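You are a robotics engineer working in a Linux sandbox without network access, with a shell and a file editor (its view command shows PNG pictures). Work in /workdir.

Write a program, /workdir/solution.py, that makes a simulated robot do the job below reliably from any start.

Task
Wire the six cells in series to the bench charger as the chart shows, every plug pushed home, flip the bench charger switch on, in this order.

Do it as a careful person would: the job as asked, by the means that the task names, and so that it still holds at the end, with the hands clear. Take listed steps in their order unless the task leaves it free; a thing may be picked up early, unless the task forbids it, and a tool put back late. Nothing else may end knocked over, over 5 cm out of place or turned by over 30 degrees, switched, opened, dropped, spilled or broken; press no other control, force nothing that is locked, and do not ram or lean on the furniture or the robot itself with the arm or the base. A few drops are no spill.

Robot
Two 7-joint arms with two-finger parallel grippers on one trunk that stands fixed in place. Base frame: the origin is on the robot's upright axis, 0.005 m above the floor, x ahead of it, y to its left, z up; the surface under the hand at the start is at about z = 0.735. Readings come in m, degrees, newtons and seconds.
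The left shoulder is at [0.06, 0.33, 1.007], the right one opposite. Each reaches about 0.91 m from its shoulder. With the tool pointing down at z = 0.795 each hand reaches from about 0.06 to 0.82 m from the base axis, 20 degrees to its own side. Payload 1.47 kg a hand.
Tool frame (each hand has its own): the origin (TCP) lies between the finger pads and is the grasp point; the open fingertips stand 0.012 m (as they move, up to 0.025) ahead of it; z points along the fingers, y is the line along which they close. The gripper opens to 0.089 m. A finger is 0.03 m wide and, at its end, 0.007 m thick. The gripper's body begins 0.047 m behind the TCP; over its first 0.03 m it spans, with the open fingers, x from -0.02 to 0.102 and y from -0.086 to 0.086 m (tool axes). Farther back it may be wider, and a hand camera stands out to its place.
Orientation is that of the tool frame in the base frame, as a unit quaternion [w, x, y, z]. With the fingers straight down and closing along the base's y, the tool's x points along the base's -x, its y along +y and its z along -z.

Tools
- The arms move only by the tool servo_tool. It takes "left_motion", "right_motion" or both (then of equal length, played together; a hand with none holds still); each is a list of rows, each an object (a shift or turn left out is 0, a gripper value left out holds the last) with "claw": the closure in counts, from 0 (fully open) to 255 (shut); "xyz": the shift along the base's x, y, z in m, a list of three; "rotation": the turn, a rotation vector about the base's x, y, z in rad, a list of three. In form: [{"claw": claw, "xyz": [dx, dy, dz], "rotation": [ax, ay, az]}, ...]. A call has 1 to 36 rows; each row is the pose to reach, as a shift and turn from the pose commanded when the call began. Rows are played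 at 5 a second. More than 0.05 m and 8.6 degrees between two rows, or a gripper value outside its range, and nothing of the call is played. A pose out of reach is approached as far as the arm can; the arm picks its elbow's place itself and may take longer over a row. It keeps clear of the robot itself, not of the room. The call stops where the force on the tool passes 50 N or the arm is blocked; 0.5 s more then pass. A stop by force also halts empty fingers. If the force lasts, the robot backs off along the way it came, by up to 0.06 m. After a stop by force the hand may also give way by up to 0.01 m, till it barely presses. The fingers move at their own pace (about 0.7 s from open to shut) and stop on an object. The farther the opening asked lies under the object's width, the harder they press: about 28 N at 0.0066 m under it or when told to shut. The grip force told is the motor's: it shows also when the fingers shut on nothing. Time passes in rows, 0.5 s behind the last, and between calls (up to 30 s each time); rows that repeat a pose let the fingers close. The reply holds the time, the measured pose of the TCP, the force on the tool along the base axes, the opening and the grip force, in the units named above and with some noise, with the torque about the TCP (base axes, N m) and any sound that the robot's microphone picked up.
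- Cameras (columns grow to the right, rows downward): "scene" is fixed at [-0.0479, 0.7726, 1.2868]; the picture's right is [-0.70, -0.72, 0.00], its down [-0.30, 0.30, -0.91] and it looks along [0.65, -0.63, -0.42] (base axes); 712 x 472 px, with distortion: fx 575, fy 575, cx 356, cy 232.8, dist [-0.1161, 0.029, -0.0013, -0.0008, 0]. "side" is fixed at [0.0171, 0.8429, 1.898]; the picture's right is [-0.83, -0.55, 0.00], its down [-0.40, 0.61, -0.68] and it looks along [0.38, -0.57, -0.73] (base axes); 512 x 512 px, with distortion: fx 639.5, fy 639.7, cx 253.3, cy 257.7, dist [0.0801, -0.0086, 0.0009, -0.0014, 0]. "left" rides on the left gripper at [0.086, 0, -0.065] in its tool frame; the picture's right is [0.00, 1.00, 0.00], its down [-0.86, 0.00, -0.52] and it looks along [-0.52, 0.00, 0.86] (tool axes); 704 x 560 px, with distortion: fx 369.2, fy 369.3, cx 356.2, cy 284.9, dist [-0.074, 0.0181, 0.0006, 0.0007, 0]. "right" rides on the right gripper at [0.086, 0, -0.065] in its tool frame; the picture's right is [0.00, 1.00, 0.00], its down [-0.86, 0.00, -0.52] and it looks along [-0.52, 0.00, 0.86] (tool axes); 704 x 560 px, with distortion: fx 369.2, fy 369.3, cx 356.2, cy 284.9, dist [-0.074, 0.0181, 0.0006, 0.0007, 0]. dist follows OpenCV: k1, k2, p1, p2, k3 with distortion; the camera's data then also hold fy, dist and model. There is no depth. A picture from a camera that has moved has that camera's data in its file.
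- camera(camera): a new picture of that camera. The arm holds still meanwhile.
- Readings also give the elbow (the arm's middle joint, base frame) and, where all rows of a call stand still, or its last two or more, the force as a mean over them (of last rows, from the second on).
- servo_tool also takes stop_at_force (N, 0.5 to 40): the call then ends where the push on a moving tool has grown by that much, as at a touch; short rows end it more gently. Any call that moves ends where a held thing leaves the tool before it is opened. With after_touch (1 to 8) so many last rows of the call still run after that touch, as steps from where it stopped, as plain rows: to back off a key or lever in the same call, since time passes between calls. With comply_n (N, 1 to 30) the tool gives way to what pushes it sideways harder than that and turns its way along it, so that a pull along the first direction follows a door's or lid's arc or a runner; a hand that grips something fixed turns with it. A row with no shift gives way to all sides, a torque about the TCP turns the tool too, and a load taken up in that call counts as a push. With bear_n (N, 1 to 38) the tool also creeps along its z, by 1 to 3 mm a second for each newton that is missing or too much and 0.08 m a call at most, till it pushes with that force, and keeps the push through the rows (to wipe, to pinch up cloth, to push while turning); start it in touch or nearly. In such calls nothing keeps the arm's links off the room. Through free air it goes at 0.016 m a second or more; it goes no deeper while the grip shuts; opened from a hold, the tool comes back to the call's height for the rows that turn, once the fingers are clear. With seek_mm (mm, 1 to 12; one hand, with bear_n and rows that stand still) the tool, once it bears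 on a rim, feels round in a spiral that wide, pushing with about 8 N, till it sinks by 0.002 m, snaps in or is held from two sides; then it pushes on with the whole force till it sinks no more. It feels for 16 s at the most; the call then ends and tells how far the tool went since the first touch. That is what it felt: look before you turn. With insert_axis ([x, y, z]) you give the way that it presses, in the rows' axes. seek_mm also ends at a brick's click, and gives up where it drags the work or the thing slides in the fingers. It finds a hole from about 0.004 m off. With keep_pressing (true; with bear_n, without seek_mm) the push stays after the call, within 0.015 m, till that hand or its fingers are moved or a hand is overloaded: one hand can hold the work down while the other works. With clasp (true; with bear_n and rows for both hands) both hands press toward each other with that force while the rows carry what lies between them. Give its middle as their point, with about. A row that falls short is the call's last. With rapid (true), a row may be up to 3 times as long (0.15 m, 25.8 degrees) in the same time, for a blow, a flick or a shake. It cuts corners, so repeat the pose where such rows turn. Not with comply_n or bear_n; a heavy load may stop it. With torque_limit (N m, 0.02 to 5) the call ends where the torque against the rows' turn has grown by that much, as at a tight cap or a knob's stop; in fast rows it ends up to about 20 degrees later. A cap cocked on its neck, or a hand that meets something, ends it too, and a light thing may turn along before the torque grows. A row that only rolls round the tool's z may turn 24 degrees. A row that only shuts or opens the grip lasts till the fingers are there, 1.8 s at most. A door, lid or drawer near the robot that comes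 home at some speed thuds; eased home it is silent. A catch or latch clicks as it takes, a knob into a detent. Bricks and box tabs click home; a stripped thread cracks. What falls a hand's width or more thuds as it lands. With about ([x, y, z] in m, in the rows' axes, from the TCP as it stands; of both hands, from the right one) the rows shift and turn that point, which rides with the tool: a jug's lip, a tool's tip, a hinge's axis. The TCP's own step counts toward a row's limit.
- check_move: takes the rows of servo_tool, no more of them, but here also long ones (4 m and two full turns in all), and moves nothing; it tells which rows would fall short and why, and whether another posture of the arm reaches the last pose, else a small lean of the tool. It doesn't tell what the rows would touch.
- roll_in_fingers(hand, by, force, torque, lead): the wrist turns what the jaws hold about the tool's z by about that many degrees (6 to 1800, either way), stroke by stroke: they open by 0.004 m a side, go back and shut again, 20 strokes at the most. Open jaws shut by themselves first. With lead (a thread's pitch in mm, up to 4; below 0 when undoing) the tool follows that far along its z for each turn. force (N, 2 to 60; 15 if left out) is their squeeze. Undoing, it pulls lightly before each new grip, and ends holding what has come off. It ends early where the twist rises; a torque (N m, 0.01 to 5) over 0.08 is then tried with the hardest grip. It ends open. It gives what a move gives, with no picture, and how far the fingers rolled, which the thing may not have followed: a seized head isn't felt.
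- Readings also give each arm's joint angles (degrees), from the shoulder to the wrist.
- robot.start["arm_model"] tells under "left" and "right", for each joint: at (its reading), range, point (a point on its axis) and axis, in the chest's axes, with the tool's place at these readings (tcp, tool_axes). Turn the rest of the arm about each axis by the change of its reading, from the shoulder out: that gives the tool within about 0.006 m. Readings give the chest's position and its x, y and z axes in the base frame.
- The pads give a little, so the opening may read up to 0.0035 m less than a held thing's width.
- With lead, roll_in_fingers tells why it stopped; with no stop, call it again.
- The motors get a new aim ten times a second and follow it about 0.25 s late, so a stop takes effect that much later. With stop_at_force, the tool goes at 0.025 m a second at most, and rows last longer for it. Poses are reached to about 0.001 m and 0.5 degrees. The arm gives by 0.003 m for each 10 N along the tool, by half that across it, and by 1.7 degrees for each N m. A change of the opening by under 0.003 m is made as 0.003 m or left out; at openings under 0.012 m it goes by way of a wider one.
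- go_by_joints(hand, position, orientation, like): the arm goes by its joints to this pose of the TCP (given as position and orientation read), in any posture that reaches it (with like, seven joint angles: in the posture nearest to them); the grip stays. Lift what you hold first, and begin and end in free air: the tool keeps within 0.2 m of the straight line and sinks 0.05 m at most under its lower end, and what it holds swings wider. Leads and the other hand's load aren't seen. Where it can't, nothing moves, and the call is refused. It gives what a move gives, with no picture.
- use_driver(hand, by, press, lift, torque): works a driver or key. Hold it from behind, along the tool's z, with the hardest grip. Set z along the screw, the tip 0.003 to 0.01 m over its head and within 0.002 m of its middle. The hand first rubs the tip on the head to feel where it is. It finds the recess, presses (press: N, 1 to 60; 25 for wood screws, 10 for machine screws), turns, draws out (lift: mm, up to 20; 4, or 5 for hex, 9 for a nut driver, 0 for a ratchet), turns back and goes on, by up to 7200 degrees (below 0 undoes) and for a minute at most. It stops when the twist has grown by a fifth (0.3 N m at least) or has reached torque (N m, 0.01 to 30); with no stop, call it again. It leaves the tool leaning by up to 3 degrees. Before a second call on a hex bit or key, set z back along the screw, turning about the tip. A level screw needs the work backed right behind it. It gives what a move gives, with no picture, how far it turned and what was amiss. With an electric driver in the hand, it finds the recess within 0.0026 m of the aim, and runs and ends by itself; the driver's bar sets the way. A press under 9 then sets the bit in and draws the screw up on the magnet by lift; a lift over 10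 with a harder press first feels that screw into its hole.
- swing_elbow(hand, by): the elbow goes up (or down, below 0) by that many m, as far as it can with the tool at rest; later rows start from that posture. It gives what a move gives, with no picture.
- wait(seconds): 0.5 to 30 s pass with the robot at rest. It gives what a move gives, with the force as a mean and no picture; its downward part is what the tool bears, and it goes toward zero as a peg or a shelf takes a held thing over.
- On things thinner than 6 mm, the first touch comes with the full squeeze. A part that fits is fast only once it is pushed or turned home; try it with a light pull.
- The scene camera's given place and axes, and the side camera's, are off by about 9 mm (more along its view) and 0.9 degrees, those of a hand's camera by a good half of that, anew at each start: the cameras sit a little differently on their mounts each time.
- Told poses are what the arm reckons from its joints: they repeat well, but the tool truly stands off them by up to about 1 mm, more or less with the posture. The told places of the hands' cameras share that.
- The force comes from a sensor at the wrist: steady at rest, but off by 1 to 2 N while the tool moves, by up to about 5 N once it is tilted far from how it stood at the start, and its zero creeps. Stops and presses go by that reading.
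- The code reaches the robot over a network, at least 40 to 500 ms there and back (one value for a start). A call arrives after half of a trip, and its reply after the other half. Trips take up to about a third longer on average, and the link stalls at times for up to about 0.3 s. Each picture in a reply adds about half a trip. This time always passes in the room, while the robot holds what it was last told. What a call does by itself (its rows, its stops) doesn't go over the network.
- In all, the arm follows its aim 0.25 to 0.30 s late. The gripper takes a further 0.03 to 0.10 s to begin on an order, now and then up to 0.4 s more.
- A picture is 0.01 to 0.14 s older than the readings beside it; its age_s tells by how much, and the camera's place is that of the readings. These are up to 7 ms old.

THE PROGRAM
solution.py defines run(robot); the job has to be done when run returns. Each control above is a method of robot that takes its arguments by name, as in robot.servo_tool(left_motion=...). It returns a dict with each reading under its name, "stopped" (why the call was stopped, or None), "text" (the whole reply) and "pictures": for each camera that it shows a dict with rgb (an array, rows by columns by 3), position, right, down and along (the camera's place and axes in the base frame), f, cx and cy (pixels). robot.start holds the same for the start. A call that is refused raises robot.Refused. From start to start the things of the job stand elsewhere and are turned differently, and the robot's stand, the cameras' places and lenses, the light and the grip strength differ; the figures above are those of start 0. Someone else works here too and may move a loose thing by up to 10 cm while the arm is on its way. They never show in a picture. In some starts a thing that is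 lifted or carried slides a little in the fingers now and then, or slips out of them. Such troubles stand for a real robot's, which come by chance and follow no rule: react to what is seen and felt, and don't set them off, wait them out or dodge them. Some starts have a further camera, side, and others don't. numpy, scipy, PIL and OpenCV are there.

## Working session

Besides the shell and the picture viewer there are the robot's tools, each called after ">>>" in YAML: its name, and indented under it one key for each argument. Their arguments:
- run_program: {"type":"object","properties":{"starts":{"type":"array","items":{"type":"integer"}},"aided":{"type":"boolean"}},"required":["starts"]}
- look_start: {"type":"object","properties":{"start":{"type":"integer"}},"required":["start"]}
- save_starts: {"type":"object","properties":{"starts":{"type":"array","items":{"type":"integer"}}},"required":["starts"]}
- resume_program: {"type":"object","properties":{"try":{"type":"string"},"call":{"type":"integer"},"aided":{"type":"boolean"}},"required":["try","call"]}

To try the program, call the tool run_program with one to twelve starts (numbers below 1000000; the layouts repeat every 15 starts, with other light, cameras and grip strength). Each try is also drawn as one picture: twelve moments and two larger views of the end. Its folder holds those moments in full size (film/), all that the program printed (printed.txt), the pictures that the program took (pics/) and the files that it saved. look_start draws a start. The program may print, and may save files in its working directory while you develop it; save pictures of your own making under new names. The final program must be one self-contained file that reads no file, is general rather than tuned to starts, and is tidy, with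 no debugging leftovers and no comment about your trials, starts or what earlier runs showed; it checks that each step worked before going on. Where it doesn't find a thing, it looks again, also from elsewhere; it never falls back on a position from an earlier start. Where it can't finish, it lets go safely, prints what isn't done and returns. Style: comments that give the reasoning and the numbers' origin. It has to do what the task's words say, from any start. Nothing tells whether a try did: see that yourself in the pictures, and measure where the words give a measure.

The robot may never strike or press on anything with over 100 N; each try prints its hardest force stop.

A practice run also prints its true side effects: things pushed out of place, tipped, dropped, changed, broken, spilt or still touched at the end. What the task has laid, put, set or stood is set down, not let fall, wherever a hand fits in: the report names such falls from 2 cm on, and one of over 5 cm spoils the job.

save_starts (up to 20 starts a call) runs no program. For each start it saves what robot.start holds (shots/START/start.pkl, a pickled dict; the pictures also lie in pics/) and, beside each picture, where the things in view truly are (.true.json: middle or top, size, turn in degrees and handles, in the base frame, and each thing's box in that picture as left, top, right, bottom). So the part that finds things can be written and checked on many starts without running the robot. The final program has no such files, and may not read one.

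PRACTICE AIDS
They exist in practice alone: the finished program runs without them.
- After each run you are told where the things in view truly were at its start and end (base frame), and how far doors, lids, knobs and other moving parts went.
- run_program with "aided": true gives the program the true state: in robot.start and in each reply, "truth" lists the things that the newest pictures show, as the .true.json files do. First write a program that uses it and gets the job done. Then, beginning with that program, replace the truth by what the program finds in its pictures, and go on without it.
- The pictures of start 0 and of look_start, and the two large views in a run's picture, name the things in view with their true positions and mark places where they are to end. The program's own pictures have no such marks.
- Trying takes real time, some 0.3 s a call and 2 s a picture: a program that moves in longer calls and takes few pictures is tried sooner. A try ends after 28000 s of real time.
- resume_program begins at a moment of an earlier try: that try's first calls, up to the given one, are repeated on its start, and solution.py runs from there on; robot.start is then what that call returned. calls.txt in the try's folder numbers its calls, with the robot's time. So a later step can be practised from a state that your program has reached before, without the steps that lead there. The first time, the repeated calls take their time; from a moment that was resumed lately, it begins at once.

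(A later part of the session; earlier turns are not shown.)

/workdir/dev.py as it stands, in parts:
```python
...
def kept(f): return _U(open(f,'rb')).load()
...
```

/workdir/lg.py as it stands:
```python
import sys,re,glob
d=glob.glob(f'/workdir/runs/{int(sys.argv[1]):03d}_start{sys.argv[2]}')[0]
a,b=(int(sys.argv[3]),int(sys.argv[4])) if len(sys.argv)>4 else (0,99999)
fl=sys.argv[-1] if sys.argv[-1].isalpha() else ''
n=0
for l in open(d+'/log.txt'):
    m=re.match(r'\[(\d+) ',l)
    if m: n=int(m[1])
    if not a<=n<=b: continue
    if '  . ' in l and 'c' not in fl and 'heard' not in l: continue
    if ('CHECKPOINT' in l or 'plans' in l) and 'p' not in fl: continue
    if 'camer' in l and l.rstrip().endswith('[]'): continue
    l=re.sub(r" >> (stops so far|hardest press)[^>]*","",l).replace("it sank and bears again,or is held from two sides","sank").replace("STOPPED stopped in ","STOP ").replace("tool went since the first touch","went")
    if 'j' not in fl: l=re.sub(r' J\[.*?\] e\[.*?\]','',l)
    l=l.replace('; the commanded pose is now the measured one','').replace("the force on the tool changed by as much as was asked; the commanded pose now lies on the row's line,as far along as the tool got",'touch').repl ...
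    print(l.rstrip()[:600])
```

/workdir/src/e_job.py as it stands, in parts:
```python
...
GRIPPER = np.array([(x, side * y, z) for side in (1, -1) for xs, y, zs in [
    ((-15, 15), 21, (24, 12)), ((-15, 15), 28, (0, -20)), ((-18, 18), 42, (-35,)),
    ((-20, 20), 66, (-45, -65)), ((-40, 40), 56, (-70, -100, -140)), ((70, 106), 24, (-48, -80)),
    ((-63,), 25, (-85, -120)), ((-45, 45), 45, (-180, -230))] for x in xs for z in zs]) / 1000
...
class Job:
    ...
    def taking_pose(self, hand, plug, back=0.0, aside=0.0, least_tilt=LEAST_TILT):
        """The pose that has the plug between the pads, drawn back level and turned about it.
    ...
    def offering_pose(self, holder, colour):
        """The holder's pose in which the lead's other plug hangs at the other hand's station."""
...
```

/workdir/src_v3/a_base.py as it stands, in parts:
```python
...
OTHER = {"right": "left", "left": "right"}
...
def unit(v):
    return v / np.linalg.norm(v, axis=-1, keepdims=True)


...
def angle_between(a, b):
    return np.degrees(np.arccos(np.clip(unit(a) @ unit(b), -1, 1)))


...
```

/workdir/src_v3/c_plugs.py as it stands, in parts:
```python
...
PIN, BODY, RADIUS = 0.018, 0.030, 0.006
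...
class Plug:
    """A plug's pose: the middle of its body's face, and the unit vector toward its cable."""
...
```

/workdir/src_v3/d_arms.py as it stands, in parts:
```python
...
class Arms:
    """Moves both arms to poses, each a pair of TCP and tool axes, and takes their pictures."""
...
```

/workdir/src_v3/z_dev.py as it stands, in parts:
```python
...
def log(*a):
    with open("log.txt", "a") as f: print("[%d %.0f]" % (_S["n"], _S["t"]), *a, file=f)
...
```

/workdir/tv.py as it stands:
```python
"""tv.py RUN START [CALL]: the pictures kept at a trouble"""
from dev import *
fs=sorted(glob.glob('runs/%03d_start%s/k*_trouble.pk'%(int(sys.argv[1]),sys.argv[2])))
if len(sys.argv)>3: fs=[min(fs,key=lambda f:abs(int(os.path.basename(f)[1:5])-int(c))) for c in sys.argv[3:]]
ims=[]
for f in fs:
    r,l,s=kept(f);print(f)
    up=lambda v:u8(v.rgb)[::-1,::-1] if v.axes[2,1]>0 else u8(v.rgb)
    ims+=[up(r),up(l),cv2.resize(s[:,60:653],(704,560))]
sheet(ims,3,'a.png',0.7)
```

View /workdir/runs/021_start114/film.png

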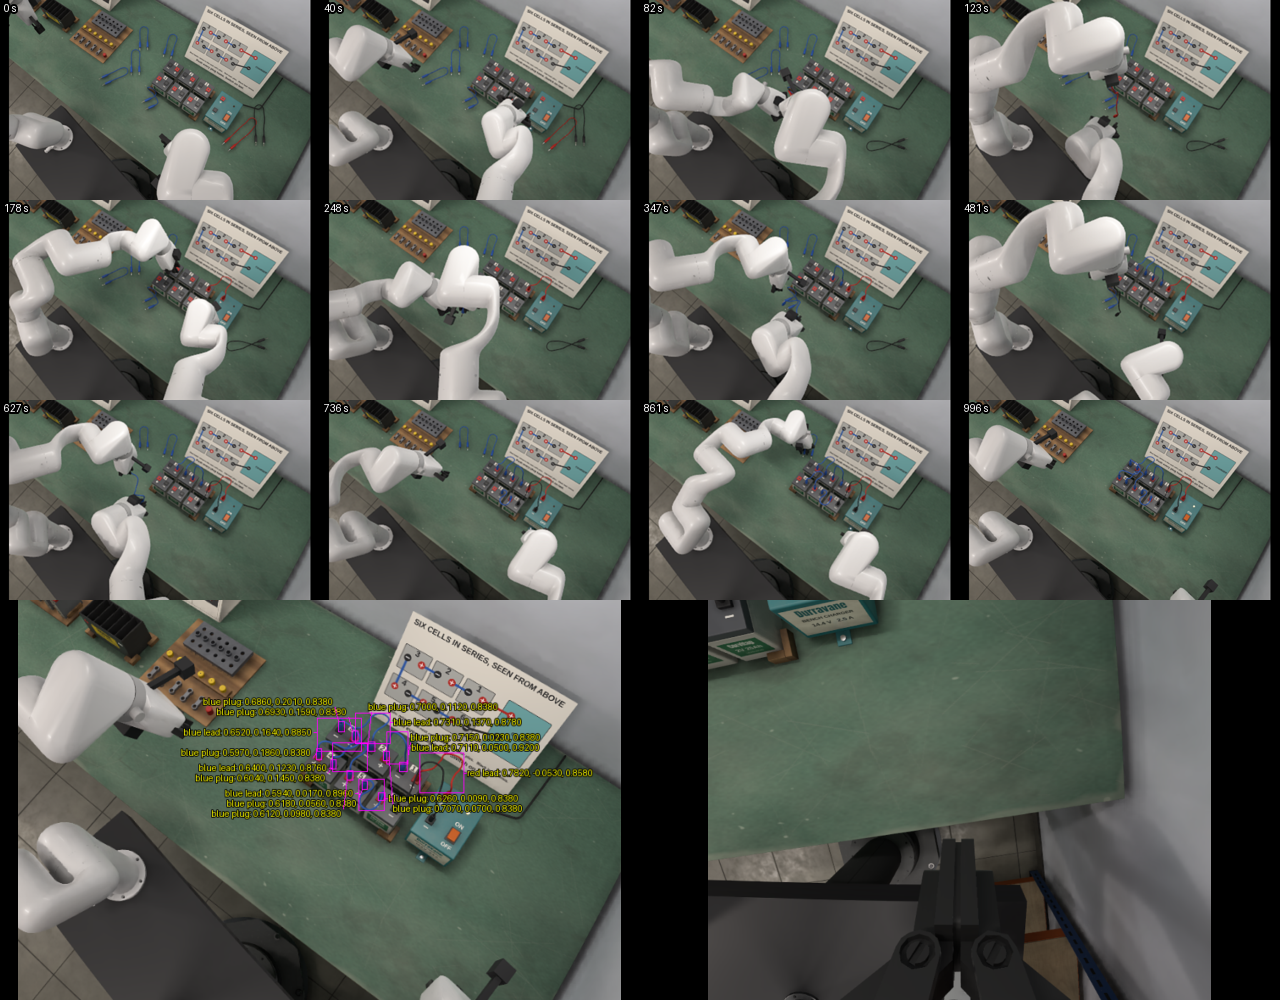

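```bash
cd /workdir && python lg.py 21 115 306 340 c | cut -c1-200; echo; python lg.py 21 115 536 570 | cut -c1-200; echo; python lg.py 21 117 176 205 c | cut -c1-200
```

```text
[306 501] hanging Plug([0.4369 0.0443 0.9262], [ 0.054 -0.304  0.951], 0.84) guess [0.4396 0.0401 0.941 ]
[306 501] between Plug([0.4423 0.0448 0.9257], [ 0.002 -0.294  0.956], 0.91) moved [ 0.0021  0.0003 -0.001 ]
[307 503]   . servo  3s | R [0.4301,0.037,0.9597] F[0.3,-0.3,0.5] op 0.0120/28
[308 507]   . servo  10s | R [0.4197,0.1487,0.9678] F[0.3,-0.4,-0.1] op 0.0120/28 | L [0.4907,0.2491,0.9685] F[-0.5,0.4,-1.1] op 0.0120/28
[310 507] held right Plug([ 0.0127 -0.0002  0.0343], [-0.649  0.012 -0.761], 0.83) slant 40.4 tip [ 0.0243 -0.0004  0.048 ]
[310 507] held left Plug([0.0119 0.0003 0.0328], [-0.626 -0.008 -0.78 ], 0.93) slant 38.7 tip [0.0232 0.0005 0.0469]
[311 512]   . servo  12s | R [0.6232,-0.0232,0.9261] F[-0.2,-0.1,0.5] op 0.0120/28 | L [0.6295,0.1073,0.9409] F[-0.8,0.3,-0.9] op 0.0120/28
[313 512] again right Plug([ 0.0125 -0.0001  0.0346], [-0.683  0.009 -0.731], 1.00) tip moved [ 0.0005  0.0002 -0.0002]
[313 512] socket moved charger- [ 0.     -0.0002  0.    ]
[314 515]   . servo  7s | R [0.6232,-0.0229,0.8993] F[0.1,0.0,0.4] op 0.0120/28
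[315 517]   . servo {'stop_at_force': 9} 7s | R [0.6229,-0.0228,0.8935] F[-0.6,-0.3,0.4] op 0.0120/28 STOP row 8 (right hand): touch
[315 517] entered 0.0027059624027173657 [-0.6 -0.3  0.4]
[316 522]   . servo {'stop_at_force': 8} 14s | R [0.6234,-0.0224,0.907] F[0.1,-0.3,0.2] op 0.0116/28
[317 524]   . servo  6s | R [0.6232,-0.0229,0.9154] F[0.1,0.1,0.2] op 0.0116/28
[317 524] TROUBLE the plug did not snap into charger-
[321 525]   . wait {'seconds': 0.5} 2s | R [0.6232,-0.0229,0.9151] F[0.2,0.1,0.3] op 0.0116/28 | L [0.6295,0.1075,0.9409] F[-0.7,0.6,-1.1] op 0.0120/28
[322 528]   . servo  9s | R [0.4197,0.1488,0.9686] F[0.6,-0.1,0.1] op 0.0116/28 | L [0.4905,0.2489,0.968] F[-0.6,0.6,-1.2] op 0.0120/28
[324 528] held right Plug([0.0126 0.0001 0.034 ], [-0.649 -0.001 -0.761], 0.83) slant 40.5 tip [0.0243 0.0001 0.0477]
[324 528] held left Plug([0.012  0.0003 0.033 ], [-0.623 -0.007 -0.782], 0.90) slant 38.6 tip [0.0232 0.0004 0.0471]
[325 533]   . servo  13s | R [0.6231,-0.0231,0.9262] F[-0.1,0.0,0.2] op 0.0116/28 | L [0.6296,0.107,0.9408] F[-0.9,0.4,-1.2] op 0.0120/28
[326 535]   . servo  6s | R [0.6234,-0.0232,0.9106] F[-0.1,0.1,0.3] op 0.0116/28
[328 535] again right Plug([0.0127 0.     0.0344], [-0.665  0.005 -0.747], 0.93) tip moved [ 0.0003 -0.0001  0.0001]
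[328 535] socket moved charger- [0.0001 0.     0.    ]
[329 538]   . servo  7s | R [0.6229,-0.0235,0.8992] F[0.3,-0.2,0.4] op 0.0116/28
[330 540]   . servo {'stop_at_force': 9} 7s | R [0.6225,-0.0231,0.8889] F[-1.7,-1.5,6.1] op 0.0116/27
[330 540] entered 0.007041178968422601 [-1.7 -1.5  6.1]
[330 540] push 0.007041178968422601 [-2.  -1.3  5.7] False
[331 541]   . servo  4s | R [0.6226,-0.0229,0.8824] F[-3.9,-2.8,12.2] op 0.0116/28
[331 541] push 0.013573411091359455 [-4.2 -2.6 11.8] False
[332 542]   . servo  3s | R [0.6222,-0.0232,0.8815] F[-5.9,-3.9,16.5] op 0.0116/28
[332 542] push 0.014417195677567052 [-6.2 -3.7 16.1] False
[333 544]   . servo  3s | R [0.622,-0.0233,0.8773] F[-2.6,-1.5,14.7] op 0.0116/28 >> heard: snap
[333 544] push 0.01855969993153117 [-2.9 -1.3 14.3] True
[334 545]   . servo  3s | R [0.622,-0.0233,0.8772] F[-1.8,-1.1,19.0] op 0.0116/28
[334 545] push 0.01861015611433836 [-2.1 -0.9 18.6] True
[335 546]   . servo  3s | R [0.6225,-0.0231,0.8774] F[0.7,-0.4,1.0] op 0.0116/27
[335 546] pushed [ 0.0007 -0.0003  0.0186]
[336 547]   . servo  3s | R [0.6216,-0.0235,0.8771] F[-0.2,0.0,0.4] op 0.0207/0
[337 550]   . servo  5s | R [0.493,-0.0587,0.9518] F[0.1,-0.2,0.2] op 0.0207/0
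[338 552]   . servo  6s | L [0.5989,0.0641,0.9098] F[-0.6,0.6,-1.1] op 0.0120/28
[340 552] again left Plug([0.012  0.0003 0.0328], [-0.636 -0.005 -0.772], 0.86) tip moved [ 0.0003 -0.     -0.0004]
[340 552] socket moved 6- [-0.0002  0.0003  0.    ]

[537 879] hanging Plug([0.4278 0.1    0.9089], [0.187 0.09  0.978], 0.89) guess [0.4315 0.0993 0.924 ]
[537 879] between Plug([0.427  0.0994 0.9096], [ 0.3   -0.018  0.954], 1.00) moved [ 0.     -0.0003 -0.0001]
[541 884] held right Plug([0.0136 0.0001 0.0333], [-0.649  0.003 -0.761], 0.90) slant 40.4 tip [0.0253 0.     0.047 ]
[541 884] held left Plug([0.0127 0.0005 0.0332], [-0.641 -0.013 -0.767], 0.75) slant 39.9 tip [0.0242 0.0007 0.047 ]
[544 889] again right Plug([0.0141 0.0001 0.0337], [-0.628  0.002 -0.778], 0.76) tip moved [0.0001 0.0001 0.0007]
[544 889] socket moved 4+ [ 0.0009 -0.0004  0.    ]
[546 894] entered 0.002867633991915919 [ 0.1 -0.4  0.5]
[548 901] TROUBLE the plug did not snap into 4+
[555 906] held right Plug([0.0132 0.     0.0335], [-0.65   0.003 -0.76 ], 0.97) slant 40.6 tip [ 0.0249 -0.      0.0471]
[555 906] held left Plug([0.0129 0.0003 0.0331], [-0.641 -0.004 -0.768], 1.00) slant 39.8 tip [0.0244 0.0004 0.047 ]
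[559 912] again right Plug([0.0132 0.0001 0.0338], [-0.682 -0.    -0.731], 0.84) tip moved [ 0.0005  0.0001 -0.0002]
[559 912] socket moved 4+ [ 0.0002 -0.0001  0.    ]
[561 917] entered 0.007945110665009136 [-2.5 -2.   4.8]
[561 917] push 0.007945110665009136 [-2.7 -2.1  4.6] False
[562 918] push 0.013321722375662093 [-4.5 -4.1  9.6] False
[563 920] push 0.01406491602760751 [-3.3 -3.7 12.3] False
[564 921] push 0.016214778476014602 [-2.6 -2.7 13.3] False
[565 922]   . servo  3s | R [0.5797,0.2737,0.8772] F[-1.0,-2.4,14.5] op 0.0120/28 >> heard: snap
[565 922] push 0.018502875065599667 [-1.2 -2.5 14.3] True
[566 923] push 0.01857504613102612 [-0.8 -1.9 17.2] True
[567 924] pushed [0.0013 0.0001 0.0186]

[176 338]   . servo  3s | R [0.697,-0.0294,0.8672] F[-5.2,-4.0,22.2] op 0.0120/24
[176 338] push 0.017596918518368643 [-4.3 -2.4 22. ] True
[177 340]   . servo  4s | R [0.6976,-0.0291,0.8674] F[-0.7,-1.3,0.7] op 0.0120/25
[177 340] pushed [0.0006 0.0002 0.0177]
[178 341]   . servo  3s | R [0.6967,-0.029,0.8675] F[-0.8,-1.5,0.2] op 0.0207/0
[179 344]   . servo  6s | R [0.569,-0.0596,0.942] F[-0.3,-0.6,-0.1] op 0.0207/0
[180 346]   . servo  5s | L [0.697,0.0274,0.9144] F[0.1,-1.2,-0.6] op 0.0120/25
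[182 346] again left Plug([0.0139 0.0002 0.0325], [-0.66  -0.005 -0.752], 0.90) tip moved [ 0.0005 -0.0002 -0.0004]
[182 346] socket moved 2+ [ 0.0006 -0.0006  0.    ]
[183 350]   . servo  6s | L [0.6986,0.0263,0.8875] F[0.0,-1.2,-0.8] op 0.0120/25
[184 352]   . servo  4s | L [0.6979,0.0263,0.8866] F[-0.1,-1.4,-0.5] op 0.0120/25
[185 355]   . servo {'stop_at_force': 9} 5s | L [0.6979,0.0272,0.8815] F[-0.1,-0.9,-0.9] op 0.0120/25 STOP row 8 (left hand): touch
[185 355] entered 0.002571389412451608 [-0.1 -0.9 -0.9]
[186 360]   . servo {'stop_at_force': 8} 15s | L [0.6985,0.0263,0.8951] F[0.3,-1.1,-0.7] op 0.0120/25
[187 362]   . servo  6s | L [0.698,0.0261,0.9038] F[-0.1,-1.4,-0.6] op 0.0120/26
[187 362] TROUBLE the plug did not snap into 2+
[191 365]   . wait {'seconds': 0.5} 2s | R [0.5691,-0.0596,0.942] F[-0.4,-0.7,0.0] op 0.0207/0 | L [0.698,0.0261,0.9036] F[0.0,-1.2,-0.6] op 0.0120/25
[192 367]   . servo  3s | R [0.5691,-0.0596,0.942] F[-0.4,-0.6,0.0] op 0.0396/0
[193 369]   . servo  4s | R [0.5504,-0.0584,0.9888] F[-0.4,-1.2,-0.3] op 0.0396/0
[194 372]   . servo  6s | R [0.4997,-0.2005,1.0362] F[0.1,-0.2,0.0] op 0.0396/0
[196 372] again left Plug([0.0145 0.     0.032 ], [-0.651  0.    -0.759], 1.00) tip moved [ 0.001  -0.0004 -0.0007]
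[196 372] socket moved 2+ [ 0.     -0.0001  0.    ]
[197 375]   . servo  6s | L [0.6977,0.0262,0.8872] F[0.1,-1.5,-0.7] op 0.0120/25
[198 378]   . servo {'stop_at_force': 9} 6s | L [0.6981,0.0271,0.8821] F[-0.1,-1.3,-0.8] op 0.0120/25 STOP row 9 (left hand): touch
[198 378] entered 0.001971389412451563 [-0.1 -1.3 -0.8]
[199 382]   . servo {'bear_n': 10,'seek_mm': 3} 10s | L [0.6976,0.0273,0.8699] F[1.1,-1.3,0.3] op 0.0120/25 STOP row 2 (left hand): sank >> the left went: [-0.0007,0.0005,-0.0126]
[199 382] NOTE sought 0.014193498345947075
[199 382] push 0.014193498345947075 [1.  0.2 1. ] False
[200 383]   . servo  3s | L [0.6976,0.0273,0.8699] F[-1.4,-0.4,4.1] op 0.0120/25
[200 383] push 0.014193498345947075 [-1.5  1.1  4.8] False
[201 385]   . servo  4s | L [0.6976,0.0274,0.8698] F[-3.7,0.7,8.8] op 0.0120/25
[201 385] push 0.014268742196023254 [-3.8  2.2  9.5] False
[202 386]   . servo  5s | L [0.6976,0.0275,0.8661] F[-1.7,0.0,7.8] op 0.0120/25 >> heard: snap
[202 386] push 0.017940739021096053 [-1.8  1.5  8.5] True
[203 388]   . servo  4s | L [0.6976,0.0276,0.8657] F[-3.4,-0.1,12.2] op 0.0120/25
[203 388] push 0.018306261347579955 [-3.5  1.4 12.9] True
[204 389]   . servo  4s | L [0.6975,0.0276,0.8656] F[-3.5,-0.1,15.5] op 0.0120/24
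[204 389] push 0.018364761197007695 [-3.6  1.4 16.2] True
[205 391]   . servo  3s | L [0.6979,0.0273,0.8657] F[1.1,-1.6,-0.1] op 0.0120/24
[205 391] pushed [ 0.0002 -0.001   0.0184]
```

```bash
cd /workdir && python lg.py 21 114 340 385 | cut -c1-200; echo; python lg.py 21 122 385 425 c j | cut -c1-330
```

```text
[341 558] close [Plug([0.4717 0.138  0.7384], [ 0.951 -0.309  0.   ], 0.95)]
[345 566] touch [ 0.0007  0.     -0.0007]
[352 580] hanging Plug([0.4896 0.1223 0.997 ], [-0.022 -0.499  0.866], 0.73) guess [0.44   0.05   0.9774]
[354 581] hanging Plug([0.4896 0.1223 0.997 ], [-0.022 -0.499  0.866], 0.74) guess [0.44   0.05   0.9774]
[356 584] hanging Plug([0.4784 0.1054 0.9927], [-0.033 -0.099  0.995], 0.69) guess [0.4893 0.1149 1.01  ]
[358 587] hanging Plug([0.4875 0.1221 0.9945], [ 0.079 -0.494  0.866], 0.82) guess [0.478  0.1039 1.0076]
[358 587] fit Plug([0.4529 0.1158 0.9991], [ 0.545 -0.341  0.766], 0.94) from Plug([0.4563 0.1148 0.9981], [ 0.571 -0.343  0.746], 0.00)
[361 591] hanging Plug([0.4979 0.1237 1.0018], [ 0.043 -0.203  0.978], 0.73) guess [0.4611 0.1106 1.0106]
[361 591] between Plug([0.4693 0.1224 1.0054], [ 0.34  -0.396  0.853], 0.28) moved [0.0123 0.0055 0.008 ]
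[362 593] TROUBLE the fingers missed the hanging blue plug
[373 607] hanging Plug([0.46   0.1229 0.9948], [-0.013 -0.309  0.951], 0.71) guess [0.44   0.05   0.9774]
[375 609] hanging Plug([0.46   0.1229 0.9948], [-0.013 -0.309  0.951], 0.71) guess [0.44   0.05   0.9774]
[377 612] hanging Plug([0.4473 0.1044 0.9911], [0.067 0.197 0.978], 0.72) guess [0.4598 0.1182 1.0091]
[379 614] hanging Plug([0.4584 0.1228 0.9914], [ 0.05  -0.305  0.951], 0.71) guess [0.4483 0.1074 1.0058]
[379 614] fit Plug([0.4237 0.1129 0.9976], [ 0.636 -0.087  0.766], 0.94) from Plug([0.4254 0.1148 0.9966], [ 0.673 -0.113  0.731], 0.00)
[382 618] hanging Plug([0.4549 0.1194 0.9872], [ 0.034 -0.205  0.978], 0.74) guess [0.4332 0.1116 1.0091]
[382 618] between Plug([0.4302 0.1143 0.9956], [ 0.569 -0.106  0.816], 0.94) moved [ 0.0051  0.001  -0.001 ]
[384 621] hanging Plug([0.4446 0.1168 0.9911], [ 0.036 -0.205  0.978], 0.74) guess [0.4384 0.1126 1.0081]
[384 621] between Plug([0.4265 0.1131 0.9971], [ 0.624 -0.089  0.776], 0.98) moved [-0.0025 -0.0009  0.0007]

[391 654] hanging Plug([0.417  0.0129 0.9953], [0.202 0.05  0.978], 0.82) guess [0.44   0.07   0.9338]
[393 655] hanging Plug([0.417  0.0129 0.9953], [0.202 0.05  0.978], 0.83) guess [0.44   0.07   0.9338]
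[395 658] hanging Plug([0.4145 0.0211 0.9886], [ 0.103 -0.016  0.995], 0.93) guess [0.42   0.0137 1.01  ]
[397 661] hanging Plug([0.4177 0.0282 0.9914], [0.196 0.068 0.978], 0.92) guess [0.4161 0.0209 1.0035]
[397 661] fit Plug([0.4165 0.0328 0.9922], [0.145 0.13  0.981], 1.00) from Plug([0.4166 0.0313 0.9913], [0.139 0.201 0.97 ], 0.00)
[400 665] hanging Plug([0.4213 0.0241 0.992 ], [0.196 0.07  0.978], 0.86) guess [0.4187 0.0348 1.0069]
[400 665] between Plug([0.4209 0.0269 0.9922], [0.155 0.12  0.98 ], 1.00) moved [ 0.0046 -0.0061  0.    ]
[402 667] hanging Plug([0.4263 0.0137 0.989 ], [0.196 0.07  0.978], 0.84) guess [0.4233 0.0286 1.0069]
[402 667] between Plug([0.4224 0.0252 0.9902], [0.154 0.124 0.98 ], 1.00) moved [ 0.0015 -0.0016 -0.002 ]
[405 674] TROUBLE a move of the right and left hand fell short (out of reach)
[412 677] held right Plug([0.0127 0.0001 0.0366], [-0.627  0.002 -0.779], 0.97) slant 38.8 tip [0.024  0.     0.0507]
[412 677] held left Plug([0.0162 0.0001 0.0368], [-0.701 -0.006 -0.713], 0.94) slant 44.5 tip [0.0289 0.0002 0.0497]
[416 683] again right Plug([0.0128 0.0002 0.0367], [-0.631 -0.004 -0.776], 0.94) tip moved [0.0002 0.0002 0.0001]
[416 683] socket moved 6+ [-0.0003  0.0003  0.    ]
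[420 692] entered 0.006570823119482316 [-0.3 -1.3  6.4]
[420 692] push 0.006570823119482316 [-0.2 -1.1  6.5] False
[421 693] push 0.012935032718337292 [-2.4 -2.4 13.1] False
[422 694] push 0.01388198777058558 [-4.4 -4.2 19.1] False
[423 696]   . servo  4s | R [0.582,-0.0017,0.8762] F[-2.8,-2.4,17.7] op 0.0116/28 J[53,22,-21,117,-59,16,-91] e[0.17,-0.22,1.26] >> heard: snap
[423 696] push 0.01771665901933228 [-2.7 -2.2 17.8] True
[424 697] push 0.018516659019332304 [-2.5 -2.7 21.5] True
[425 698] pushed [-0.0007 -0.0003  0.0188]
```

```bash
cd /workdir && python tv.py 21 114 362 && cp v/a.png v/b.png && python tv.py 21 122 405 && python lg.py 21 122 398 413 cj | cut -c1-330; python sm.py 21 122 | cut -c1-300 | grep -v sought
```

```text
runs/021_start114/k0365_trouble.pk
runs/021_start122/k0408_trouble.pk
[398 663]   . servo  6s | L [0.4032,0.0797,1.0249] F[-0.9,-0.4,0.3] op 0.0394/0 J[15,-30,10,148,55,43,99] e[-0.04,0.35,1.29]
[399 665]   . servo  6s | L [0.4158,0.0511,1.0257] F[-4.6,11.2,0.1] op 0.0394/0 J[17,-26,12,145,60,38,98] e[-0.02,0.34,1.29]
[400 665] hanging Plug([0.4213 0.0241 0.992 ], [0.196 0.07  0.978], 0.86) guess [0.4187 0.0348 1.0069]
[400 665] between Plug([0.4209 0.0269 0.9922], [0.155 0.12  0.98 ], 1.00) moved [ 0.0046 -0.0061  0.    ]
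[401 667]   . servo  6s | L [0.4204,0.0419,1.0254] F[-6.4,12.8,3.6] op 0.0394/0 J[19,-24,10,145,68,36,90] e[-0.01,0.35,1.3]
[402 667] hanging Plug([0.4263 0.0137 0.989 ], [0.196 0.07  0.978], 0.84) guess [0.4233 0.0286 1.0069]
[402 667] between Plug([0.4224 0.0252 0.9902], [0.154 0.124 0.98 ], 1.00) moved [ 0.0015 -0.0016 -0.002 ]
[403 669]   . servo  7s | L [0.4201,0.0422,1.0255] F[-6.8,12.2,3.2] op 0.0119/28 J[19,-24,10,145,68,37,90] e[-0.01,0.35,1.3]
[404 672]   . servo  10s | R [0.4139,0.0501,0.9656] F[-0.3,-0.3,-0.1] op 0.0116/28 J[60,-5,-7,133,-54,32,-96] e[0.08,-0.31,1.3] | L [0.4891,0.1364,0.9603] F[-1.3,-0.3,0.0] op 0.0119/28 J[9,-13,9,142,52,34,98] e[0.04,0.32,1.3]
[405 674]   . servo  5s | R [0.4191,0.0426,0.9872] F[-0.2,-0.6,-0.4] op 0.0116/28 J[61,-6,-9,129,-37,38,-113] e[0.08,-0.31,1.3] | L [0.4797,0.1272,0.9728] F[-1.3,-0.3,0.2] op 0.0119/28 J[10,-16,8,143,57,34,94] e[0.03,0.33,1.3]
[405 674] TROUBLE a move of the right and left hand fell short (out of reach)
[409 675]   . wait {'seconds': 0.5} 1s | R [0.4191,0.0426,0.9872] F[-0.2,-0.4,-0.3] op 0.0116/28 J[61,-6,-9,129,-37,38,-113] e[0.08,-0.31,1.3] | L [0.4797,0.1272,0.9728] F[-1.3,-0.3,0.0] op 0.0119/28 J[10,-16,8,143,57,34,94] e[0.03,0.33,1.3]
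[410 677]   . servo  4s | R [0.4192,0.042,0.9647] F[-0.5,0.1,-0.2] op 0.0116/28 J[59,-5,-7,133,-53,32,-97] e[0.08,-0.31,1.3] | L [0.4901,0.1421,0.9642] F[-1.3,-0.4,0.3] op 0.0119/28 J[10,-14,7,142,56,34,93] e[0.04,0.33,1.3]
[412 677] held right Plug([0.0127 0.0001 0.0366], [-0.627  0.002 -0.779], 0.97) slant 38.8 tip [0.024  0.     0.0507]
[412 677] held left Plug([0.0162 0.0001 0.0368], [-0.701 -0.006 -0.713], 0.94) slant 44.5 tip [0.0289 0.0002 0.0497]
[413 682]   . servo  8s | R [0.5825,-0.0018,0.9235] F[-0.3,0.0,-0.3] op 0.0116/28 J[50,16,-17,117,-50,21,-104] e[0.15,-0.24,1.27] | L [0.6115,0.1254,0.9389] F[-1.4,-0.5,0.0] op 0.0119/28 J[9,11,6,119,52,33,94] e[0.16,0.31,1.28]
== runs/021_start122
[37] pick(0.55,-0.29 s0.97) [53]lean3@61 s1.00 b0/1.0 [78]lean11@-50 s0.98 b1/0.9 R38 s0.86 L39 s0.89 ag(1.0,-0.8 s1.00) [88]c+(0.2) in9 3 9 8* 12* 18*>19(-0.7,0.2) ag(0.2,0.1 s0.97) [100]1+(0.5) in2
    1 6 13 17 20 22 21* 25*>19(0.1,-0.8)
[121] pick(0.47,0.36 s0.89) [136]lean8@-110 s0.98 b1/1.0 [153]lean9@-42 s0.96 b0/1.0 R38 s0.97 L41 s0.89 ag(1.4,-1.2 s0.92) [163]1-(0.6) in9 3 9 10 12* 16*>18(-0.2,-0.2) ag(0.3,-0.1 s0.97) [175]2+(0.6) in2
    1 7 14 18 21 21* 24*>19(0.1,-0.6)
[196] pick(0.54,0.28 s0.88) [211]lean8@-25 s0.91 b0/0.9 [228]lean19@5 s0.98 b0/1.0 R40 s1.00 L40 s0.97 ag(0.9,-0.6 s0.92) [238]2-(0.4) in7 5 11 15 14* 16*>19(-0.3,-0.1) ag(0.5,-0.3 s1.00) [250]3+(0.6) in2
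    2 8 12 16 16* 19*>18(0.5,-1.3)
[268] pick(0.38,-0.27 s0.91) [283]lean12@-56 s0.94 b12/1.0 b3/1.0 [302]lean12@-14 s1.00 b0/0.9 taut324 [321]lean18@56 s0.94 b1/1.0 R44 s1.00 L39 s0.75 ag(0.3,0.3 s0.88) [331]c-(0.5) in9
   !![337] NOTE afresh 0.008490048493708269
    -0 11 16 16* 20*>18(-0.7,-0.1) ag(-0.0,-0.1 s1.00) [347]6-(0.5) in7 6 12 17 20 18* 23*>19(0.2,-0.7)
[365] pick(0.66,0.41 s0.90) [380]lean4@88 s0.85 b2/1.0 [397]lean11@42 s1.00 b8/1.0 b3/1.0
   !![405] TROUBLE a move of the right and left hand fell short (out of reach)
    R39 s0.97 L44 s0.94 ag(0.2,0.1 s0.94) [416]6+(0.4) in7 6 13 19 18* 22*>19(-0.7,-0.3) ag(1.1,1.5 s0.71) [430]5-(0.3) in10
   !![438] NOTE afresh 0.009851265019088618
    0 8 8* 10* 15*>19(-0.1,0.0)
[452] pick(0.74,0.28 s0.91) [467]lean9@-23 s1.00 b1/1.0 [484]lean11@-21 s0.74 b1/1.0 R38 s0.90 L41 s0.86 ag(1.5,-1.0 s0.84) [494]5+(0.4) in6 6 13 18 16* 20*>18(-1.2,0.0) ag(-0.2,-0.1 s0.83) [508]4-(0.5) in10 2 8 8* 12* 18*>19(0.2,-0.5)
[529] pick(0.76,0.38 s0.90) [544]lean9@-26 s0.91 b1/1.0 [561]lean12@-15 s0.96 b0/1.0 R39 s0.90 L41 s0.76 ag(0.8,-0.5 s0.62) [571]4+(0.7) in7 5 9 14 12* 16*>19(-0.6,-0.0) ag(0.2,0.3 s0.93) [583]3-(0.5) in8 4 9 12 13* 17*>19(0.1,-0.8)
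```

View /workdir/v/b.png

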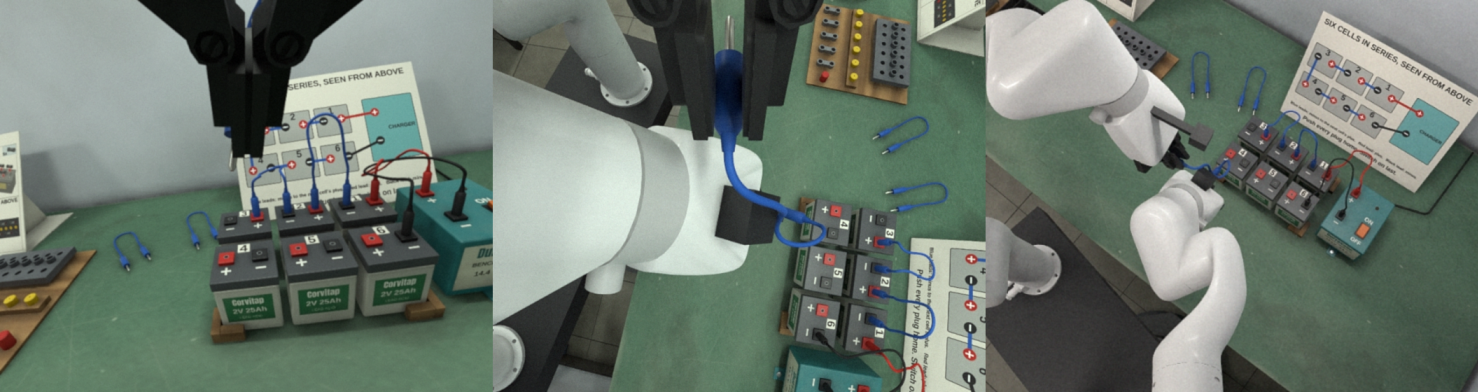

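View /workdir/v/a.png

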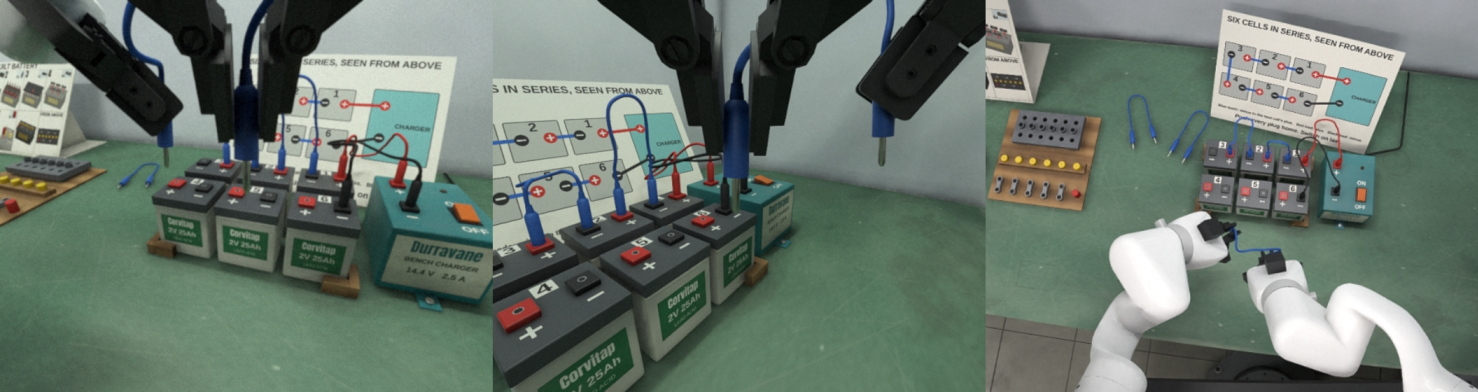

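```bash
cd /workdir && cat > fc.py <<'EOF'
"""fc.py RUN..: forces outside the pushes"""
import sys,re,glob,numpy as np
for r in sys.argv[1:]:
  for d in sorted(glob.glob('runs/%03d_start*'%int(r))):
    busy=False;out=[];last=''
    for l in open(d+'/log.txt'):
        m=re.match(r'\[(\d+) \d+\] (.*)',l)
        if not m: continue
        n,s=m.groups()
        if "'stop_at_force': 9" in s or ("'stop_at_force': 3" in s and last.startswith('rocker')): busy=True
        if s.startswith(('pushed','TROUBLE','lamp')): busy=False
        if not s.startswith('  .'):
            if not s.startswith('CHECK'): last=s
            continue
        if busy: continue
        for h,p,f in re.findall(r'\| (\w) \[(.*?)\] F\[(.*?)\]',s):
            f=np.array(eval(f))
            if np.linalg.norm(f)>4.5: out.append('[%s]%s%s F%s after %s'%(n,h,np.round(eval(p),2).tolist(),f.tolist(),last[:14]))
    print(d,len(out));[print('    ',o) for o in out[:10]]
EOF
python fc.py 20 21
```

```text
runs/020_start101 0
runs/020_start102 1
     [632]R[0.68, -0.22, 0.87] F[-1.6, -0.4, 4.2] after rocker 591 (ar
runs/020_start104 0
runs/020_start105 0
runs/020_start108 0
runs/020_start111 0
runs/020_start112 0
runs/020_start113 1
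     [740]R[0.69, -0.19, 0.88] F[0.6, -1.0, 4.6] after rocker 572 (ar
runs/021_start114 0
runs/021_start115 0
runs/021_start116 0
runs/021_start117 0
runs/021_start118 0
runs/021_start119 0
runs/021_start120 0
runs/021_start121 0
runs/021_start122 3
     [399]L[0.42, 0.05, 1.03] F[-4.6, 11.2, 0.1] after fit Plug([0.41
     [401]L[0.42, 0.04, 1.03] F[-6.4, 12.8, 3.6] after between Plug([
     [403]L[0.42, 0.04, 1.03] F[-6.8, 12.2, 3.2] after between Plug([
runs/021_start123 0
```

```bash
cd /workdir && cat dev.py | head -40; cat > gp.py <<'EOF'
from dev import *
import re
ways=np.mgrid[-8:9,-8:9,-8:9].reshape(3,-1).T; ways=unit(ways[np.abs(ways).max(1)==8].astype(float))
nocam=GRIPPER[GRIPPER[:,0]<0.06]
def gap(a,b,G=GRIPPER):
    pa,pb=((p+G@R.T)@ways.T for p,R in (a,b)); return (pa.min(0)-pb.max(0)).max()
rows=[]
for r in sys.argv[1:]:
  for d in sorted(glob.glob('runs/%03d_start*'%int(r))):
    sts=sorted(glob.glob(d+'/k*_state.pk'))
    for f in sorted(glob.glob(d+'/k*_between.pk')):
        st=[s for s in sts if s<f][-1]; j,a=kept(st)
        job=Job.__new__(Job);vars(job).update(j)
        view,col,plug=kept(f); holder=next(iter(job.grips))
        hp=job.offering_pose(holder,col); tp=(view.tcp,view.tool_axes)
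        rows.append((gap(tp,hp,nocam),gap(tp,hp),d[5:],os.path.basename(f)[1:5],holder,job.picker,col,round(hp[0][2]-tp[0][2],3),round(angle_between(tp[1][:,2],-Z))))
rows.sort()
for r in rows[:25]: print('%.3f %.3f'%r[:2],*r[2:])
print(np.percentile([r[0] for r in rows],[5,25,50]))
EOF
python gp.py 20 21
```

```text
import glob,pickle,json,time,sys,os
import numpy as np, cv2
np.set_printoptions(precision=4,suppress=True,linewidth=180)
def log(*a): print(*a)
for f in sorted(glob.glob('/workdir/src/[a-y]_*.py')): exec(compile(open(f).read(),f,'exec'))
from common import sheet,load
def views_of(d,lens=None):
    lens=lens or {h:Lens() for h in HANDS};V={}
    for f in sorted(glob.glob(d+'/p0*.pkl')):
        r=pickle.load(open(f,'rb'));h=list(r['pictures'])[0]
        if h in HANDS: V[int(os.path.basename(f)[1:4])]=View(r['pictures'][h],lens[h],r.get('state',{}).get(h+'_opening',0.089)); V[int(os.path.basename(f)[1:4])].r=r
    return V,lens
def draw(v,plug,holder=None,half=110,k=2,gamma=0.7):
    c=v.project(plug.at(0.01));u0,v0=(c-half).astype(int)
    M=np.array([[k,0,-k*u0],[0,k,-k*v0]],float)
    o=cv2.warpAffine((255*(v.rgb.clip(0,255)/255)**gamma).astype(np.uint8),M,(2*half*k,2*half*k),flags=cv2.INTER_CUBIC)
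    P,N=outline(plug,v);px=v.project(P);ok=v.shows(px,2)&~behind_fingers(P,v,holder)
    for p,g in zip(px,ok): cv2.circle(o,tuple(np.round((p-[u0,v0])*k*16).astype(int).tolist()),16,(255,255,0) if g else (255,0,255),-1,cv2.LINE_AA,4)
    return o
def keep(*a): pass
class _U(pickle.Unpickler):
    def persistent_load(self,p): return globals()[p[1]] if p[0]=='class' else cv2.imdecode(np.frombuffer(p[1],np.uint8),1)
def kept(f): return _U(open(f,'rb')).load()
def u8(a,g=1): return (255*(np.clip(a,0,255)/255)**g).astype(np.uint8)
-0.028 -0.028 021_start122 0402 right None blue 0.103 50
-0.028 -0.028 021_start122 0400 right None blue 0.102 45
-0.013 -0.013 021_start119 0208 left left blue 0.203 33
-0.011 -0.011 021_start114 0382 left left blue 0.203 33
-0.011 -0.011 020_start104 0219 left left blue 0.203 33
-0.006 -0.006 021_start114 0361 left left blue 0.201 34
-0.005 -0.005 021_start114 0384 left left blue 0.204 36
-0.003 -0.003 021_start116 0220 right None blue 0.181 33
-0.001 -0.001 020_start101 0162 right None blue 0.18 33
0.009 0.009 020_start101 0145 left left blue 0.182 40
0.009 0.009 021_start116 0203 left left blue 0.182 41
0.013 0.013 021_start122 0383 left left blue 0.164 38
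0.019 0.019 020_start108 0608 right None blue 0.164 33
0.021 0.021 020_start104 0603 right None blue 0.164 33
0.021 0.021 021_start118 0380 right None blue 0.165 33
0.021 0.021 021_start122 0156 right None blue 0.167 33
0.021 0.021 021_start120 0509 right None blue 0.165 33
0.021 0.021 020_start108 0522 right None blue 0.166 33
0.021 0.021 021_start121 0145 right None blue 0.165 33
0.022 0.022 020_start102 0165 right None blue 0.166 33
0.022 0.022 020_start111 0425 right None blue 0.165 33
0.022 0.022 020_start105 0565 right None blue 0.164 33
0.022 0.022 021_start116 0372 right None blue 0.166 33
0.022 0.022 021_start115 0224 right None blue 0.165 33
0.022 0.022 021_start123 0454 right None blue 0.165 33
[0.0211 0.0379 0.0436]
```

```bash
cd /workdir && cat > /tmp/g2.py <<'EOF'
import sys; sys.path.insert(0,'/workdir'); sys.argv=sys.argv[:1]
exec(open('/workdir/gp.py').read().split('rows=[]')[0])
for d,c in (('021_start122',400),('021_start119',208),('021_start114',382),('021_start116',220)):
    f='runs/%s/k%04d_between.pk'%(d,c)
    st=[s for s in sorted(glob.glob('runs/'+d+'/k*_state.pk')) if s<f][-1]; j,a=kept(st)
    job=Job.__new__(Job);vars(job).update(j); job.arms=Arms.__new__(Arms); vars(job.arms).update(a)
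    view,col,plug=kept(f); holder=next(iter(job.grips)); hp=job.offering_pose(holder,col)
    print(d,plug)
    for aside in (14,0,-14,-28):
        print('  ',aside,[round(gap(job.taking_pose(OTHER[holder],plug,0,aside,t),hp),3) for t in range(33,70,4)], 'measure',round(gap(job.taking_pose(OTHER[holder],Plug(plug.middle - Z * BODY / 2, Z),0.05,aside),hp),3))
EOF
python /tmp/g2.py | sed 's/np.float64//g'
```

```text
021_start122 Plug([0.4165 0.0328 0.9922], [0.145 0.13  0.981], 1.00)
   14 [(-0.041), (-0.041), (-0.04), (-0.032), (-0.024), (-0.016), (-0.008), (-0.001), (0.006), (0.006)] measure -0.002
   0 [(-0.034), (-0.034), (-0.034), (-0.031), (-0.023), (-0.015), (-0.007), (0.0), (0.007), (0.007)] measure -0.002
   -14 [(-0.031), (-0.031), (-0.031), (-0.031), (-0.024), (-0.016), (-0.008), (-0.001), (0.007), (0.007)] measure -0.003
   -28 [(-0.025), (-0.025), (-0.025), (-0.025), (-0.022), (-0.014), (-0.006), (0.001), (0.009), (0.009)] measure -0.001
021_start119 Plug([0.4462 0.0717 1.0042], [0.539 0.199 0.818], 0.91)
   14 [(0.018), (0.03), (0.041), (0.053), (0.063), (0.072), (0.082), (0.091), (0.099), (0.099)] measure 0.072
   0 [(0.009), (0.02), (0.031), (0.043), (0.053), (0.062), (0.072), (0.081), (0.09), (0.09)] measure 0.061
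   -14 [(-0.004), (0.007), (0.02), (0.031), (0.042), (0.053), (0.063), (0.072), (0.082), (0.082)] measure 0.049
   -28 [(-0.013), (0.0), (0.013), (0.026), (0.038), (0.048), (0.058), (0.068), (0.078), (0.078)] measure 0.042
021_start114 Plug([0.4237 0.1129 0.9976], [ 0.636 -0.087  0.766], 0.94)
   14 [(-0.01), (0.003), (0.015), (0.026), (0.038), (0.049), (0.058), (0.069), (0.079), (0.079)] measure 0.044
   0 [(-0.011), (0.002), (0.015), (0.027), (0.039), (0.048), (0.059), (0.069), (0.078), (0.078)] measure 0.044
   -14 [(-0.007), (0.005), (0.018), (0.03), (0.041), (0.051), (0.062), (0.071), (0.08), (0.08)] measure 0.047
   -28 [(-0.001), (0.012), (0.025), (0.035), (0.046), (0.057), (0.066), (0.076), (0.085), (0.085)] measure 0.054
021_start116 Plug([0.4546 0.06   0.9121], [-0.072 -0.198  0.978], 0.96)
   14 [(-0.009), (0.003), (0.013), (0.023), (0.034), (0.043), (0.052), (0.061), (0.07), (0.07)] measure 0.044
   0 [(-0.002), (0.009), (0.019), (0.029), (0.038), (0.047), (0.056), (0.065), (0.073), (0.073)] measure 0.051
   -14 [(0.007), (0.017), (0.027), (0.036), (0.045), (0.053), (0.061), (0.07), (0.077), (0.077)] measure 0.058
   -28 [(0.019), (0.028), (0.036), (0.045), (0.053), (0.061), (0.069), (0.076), (0.084), (0.084)] measure 0.068
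```

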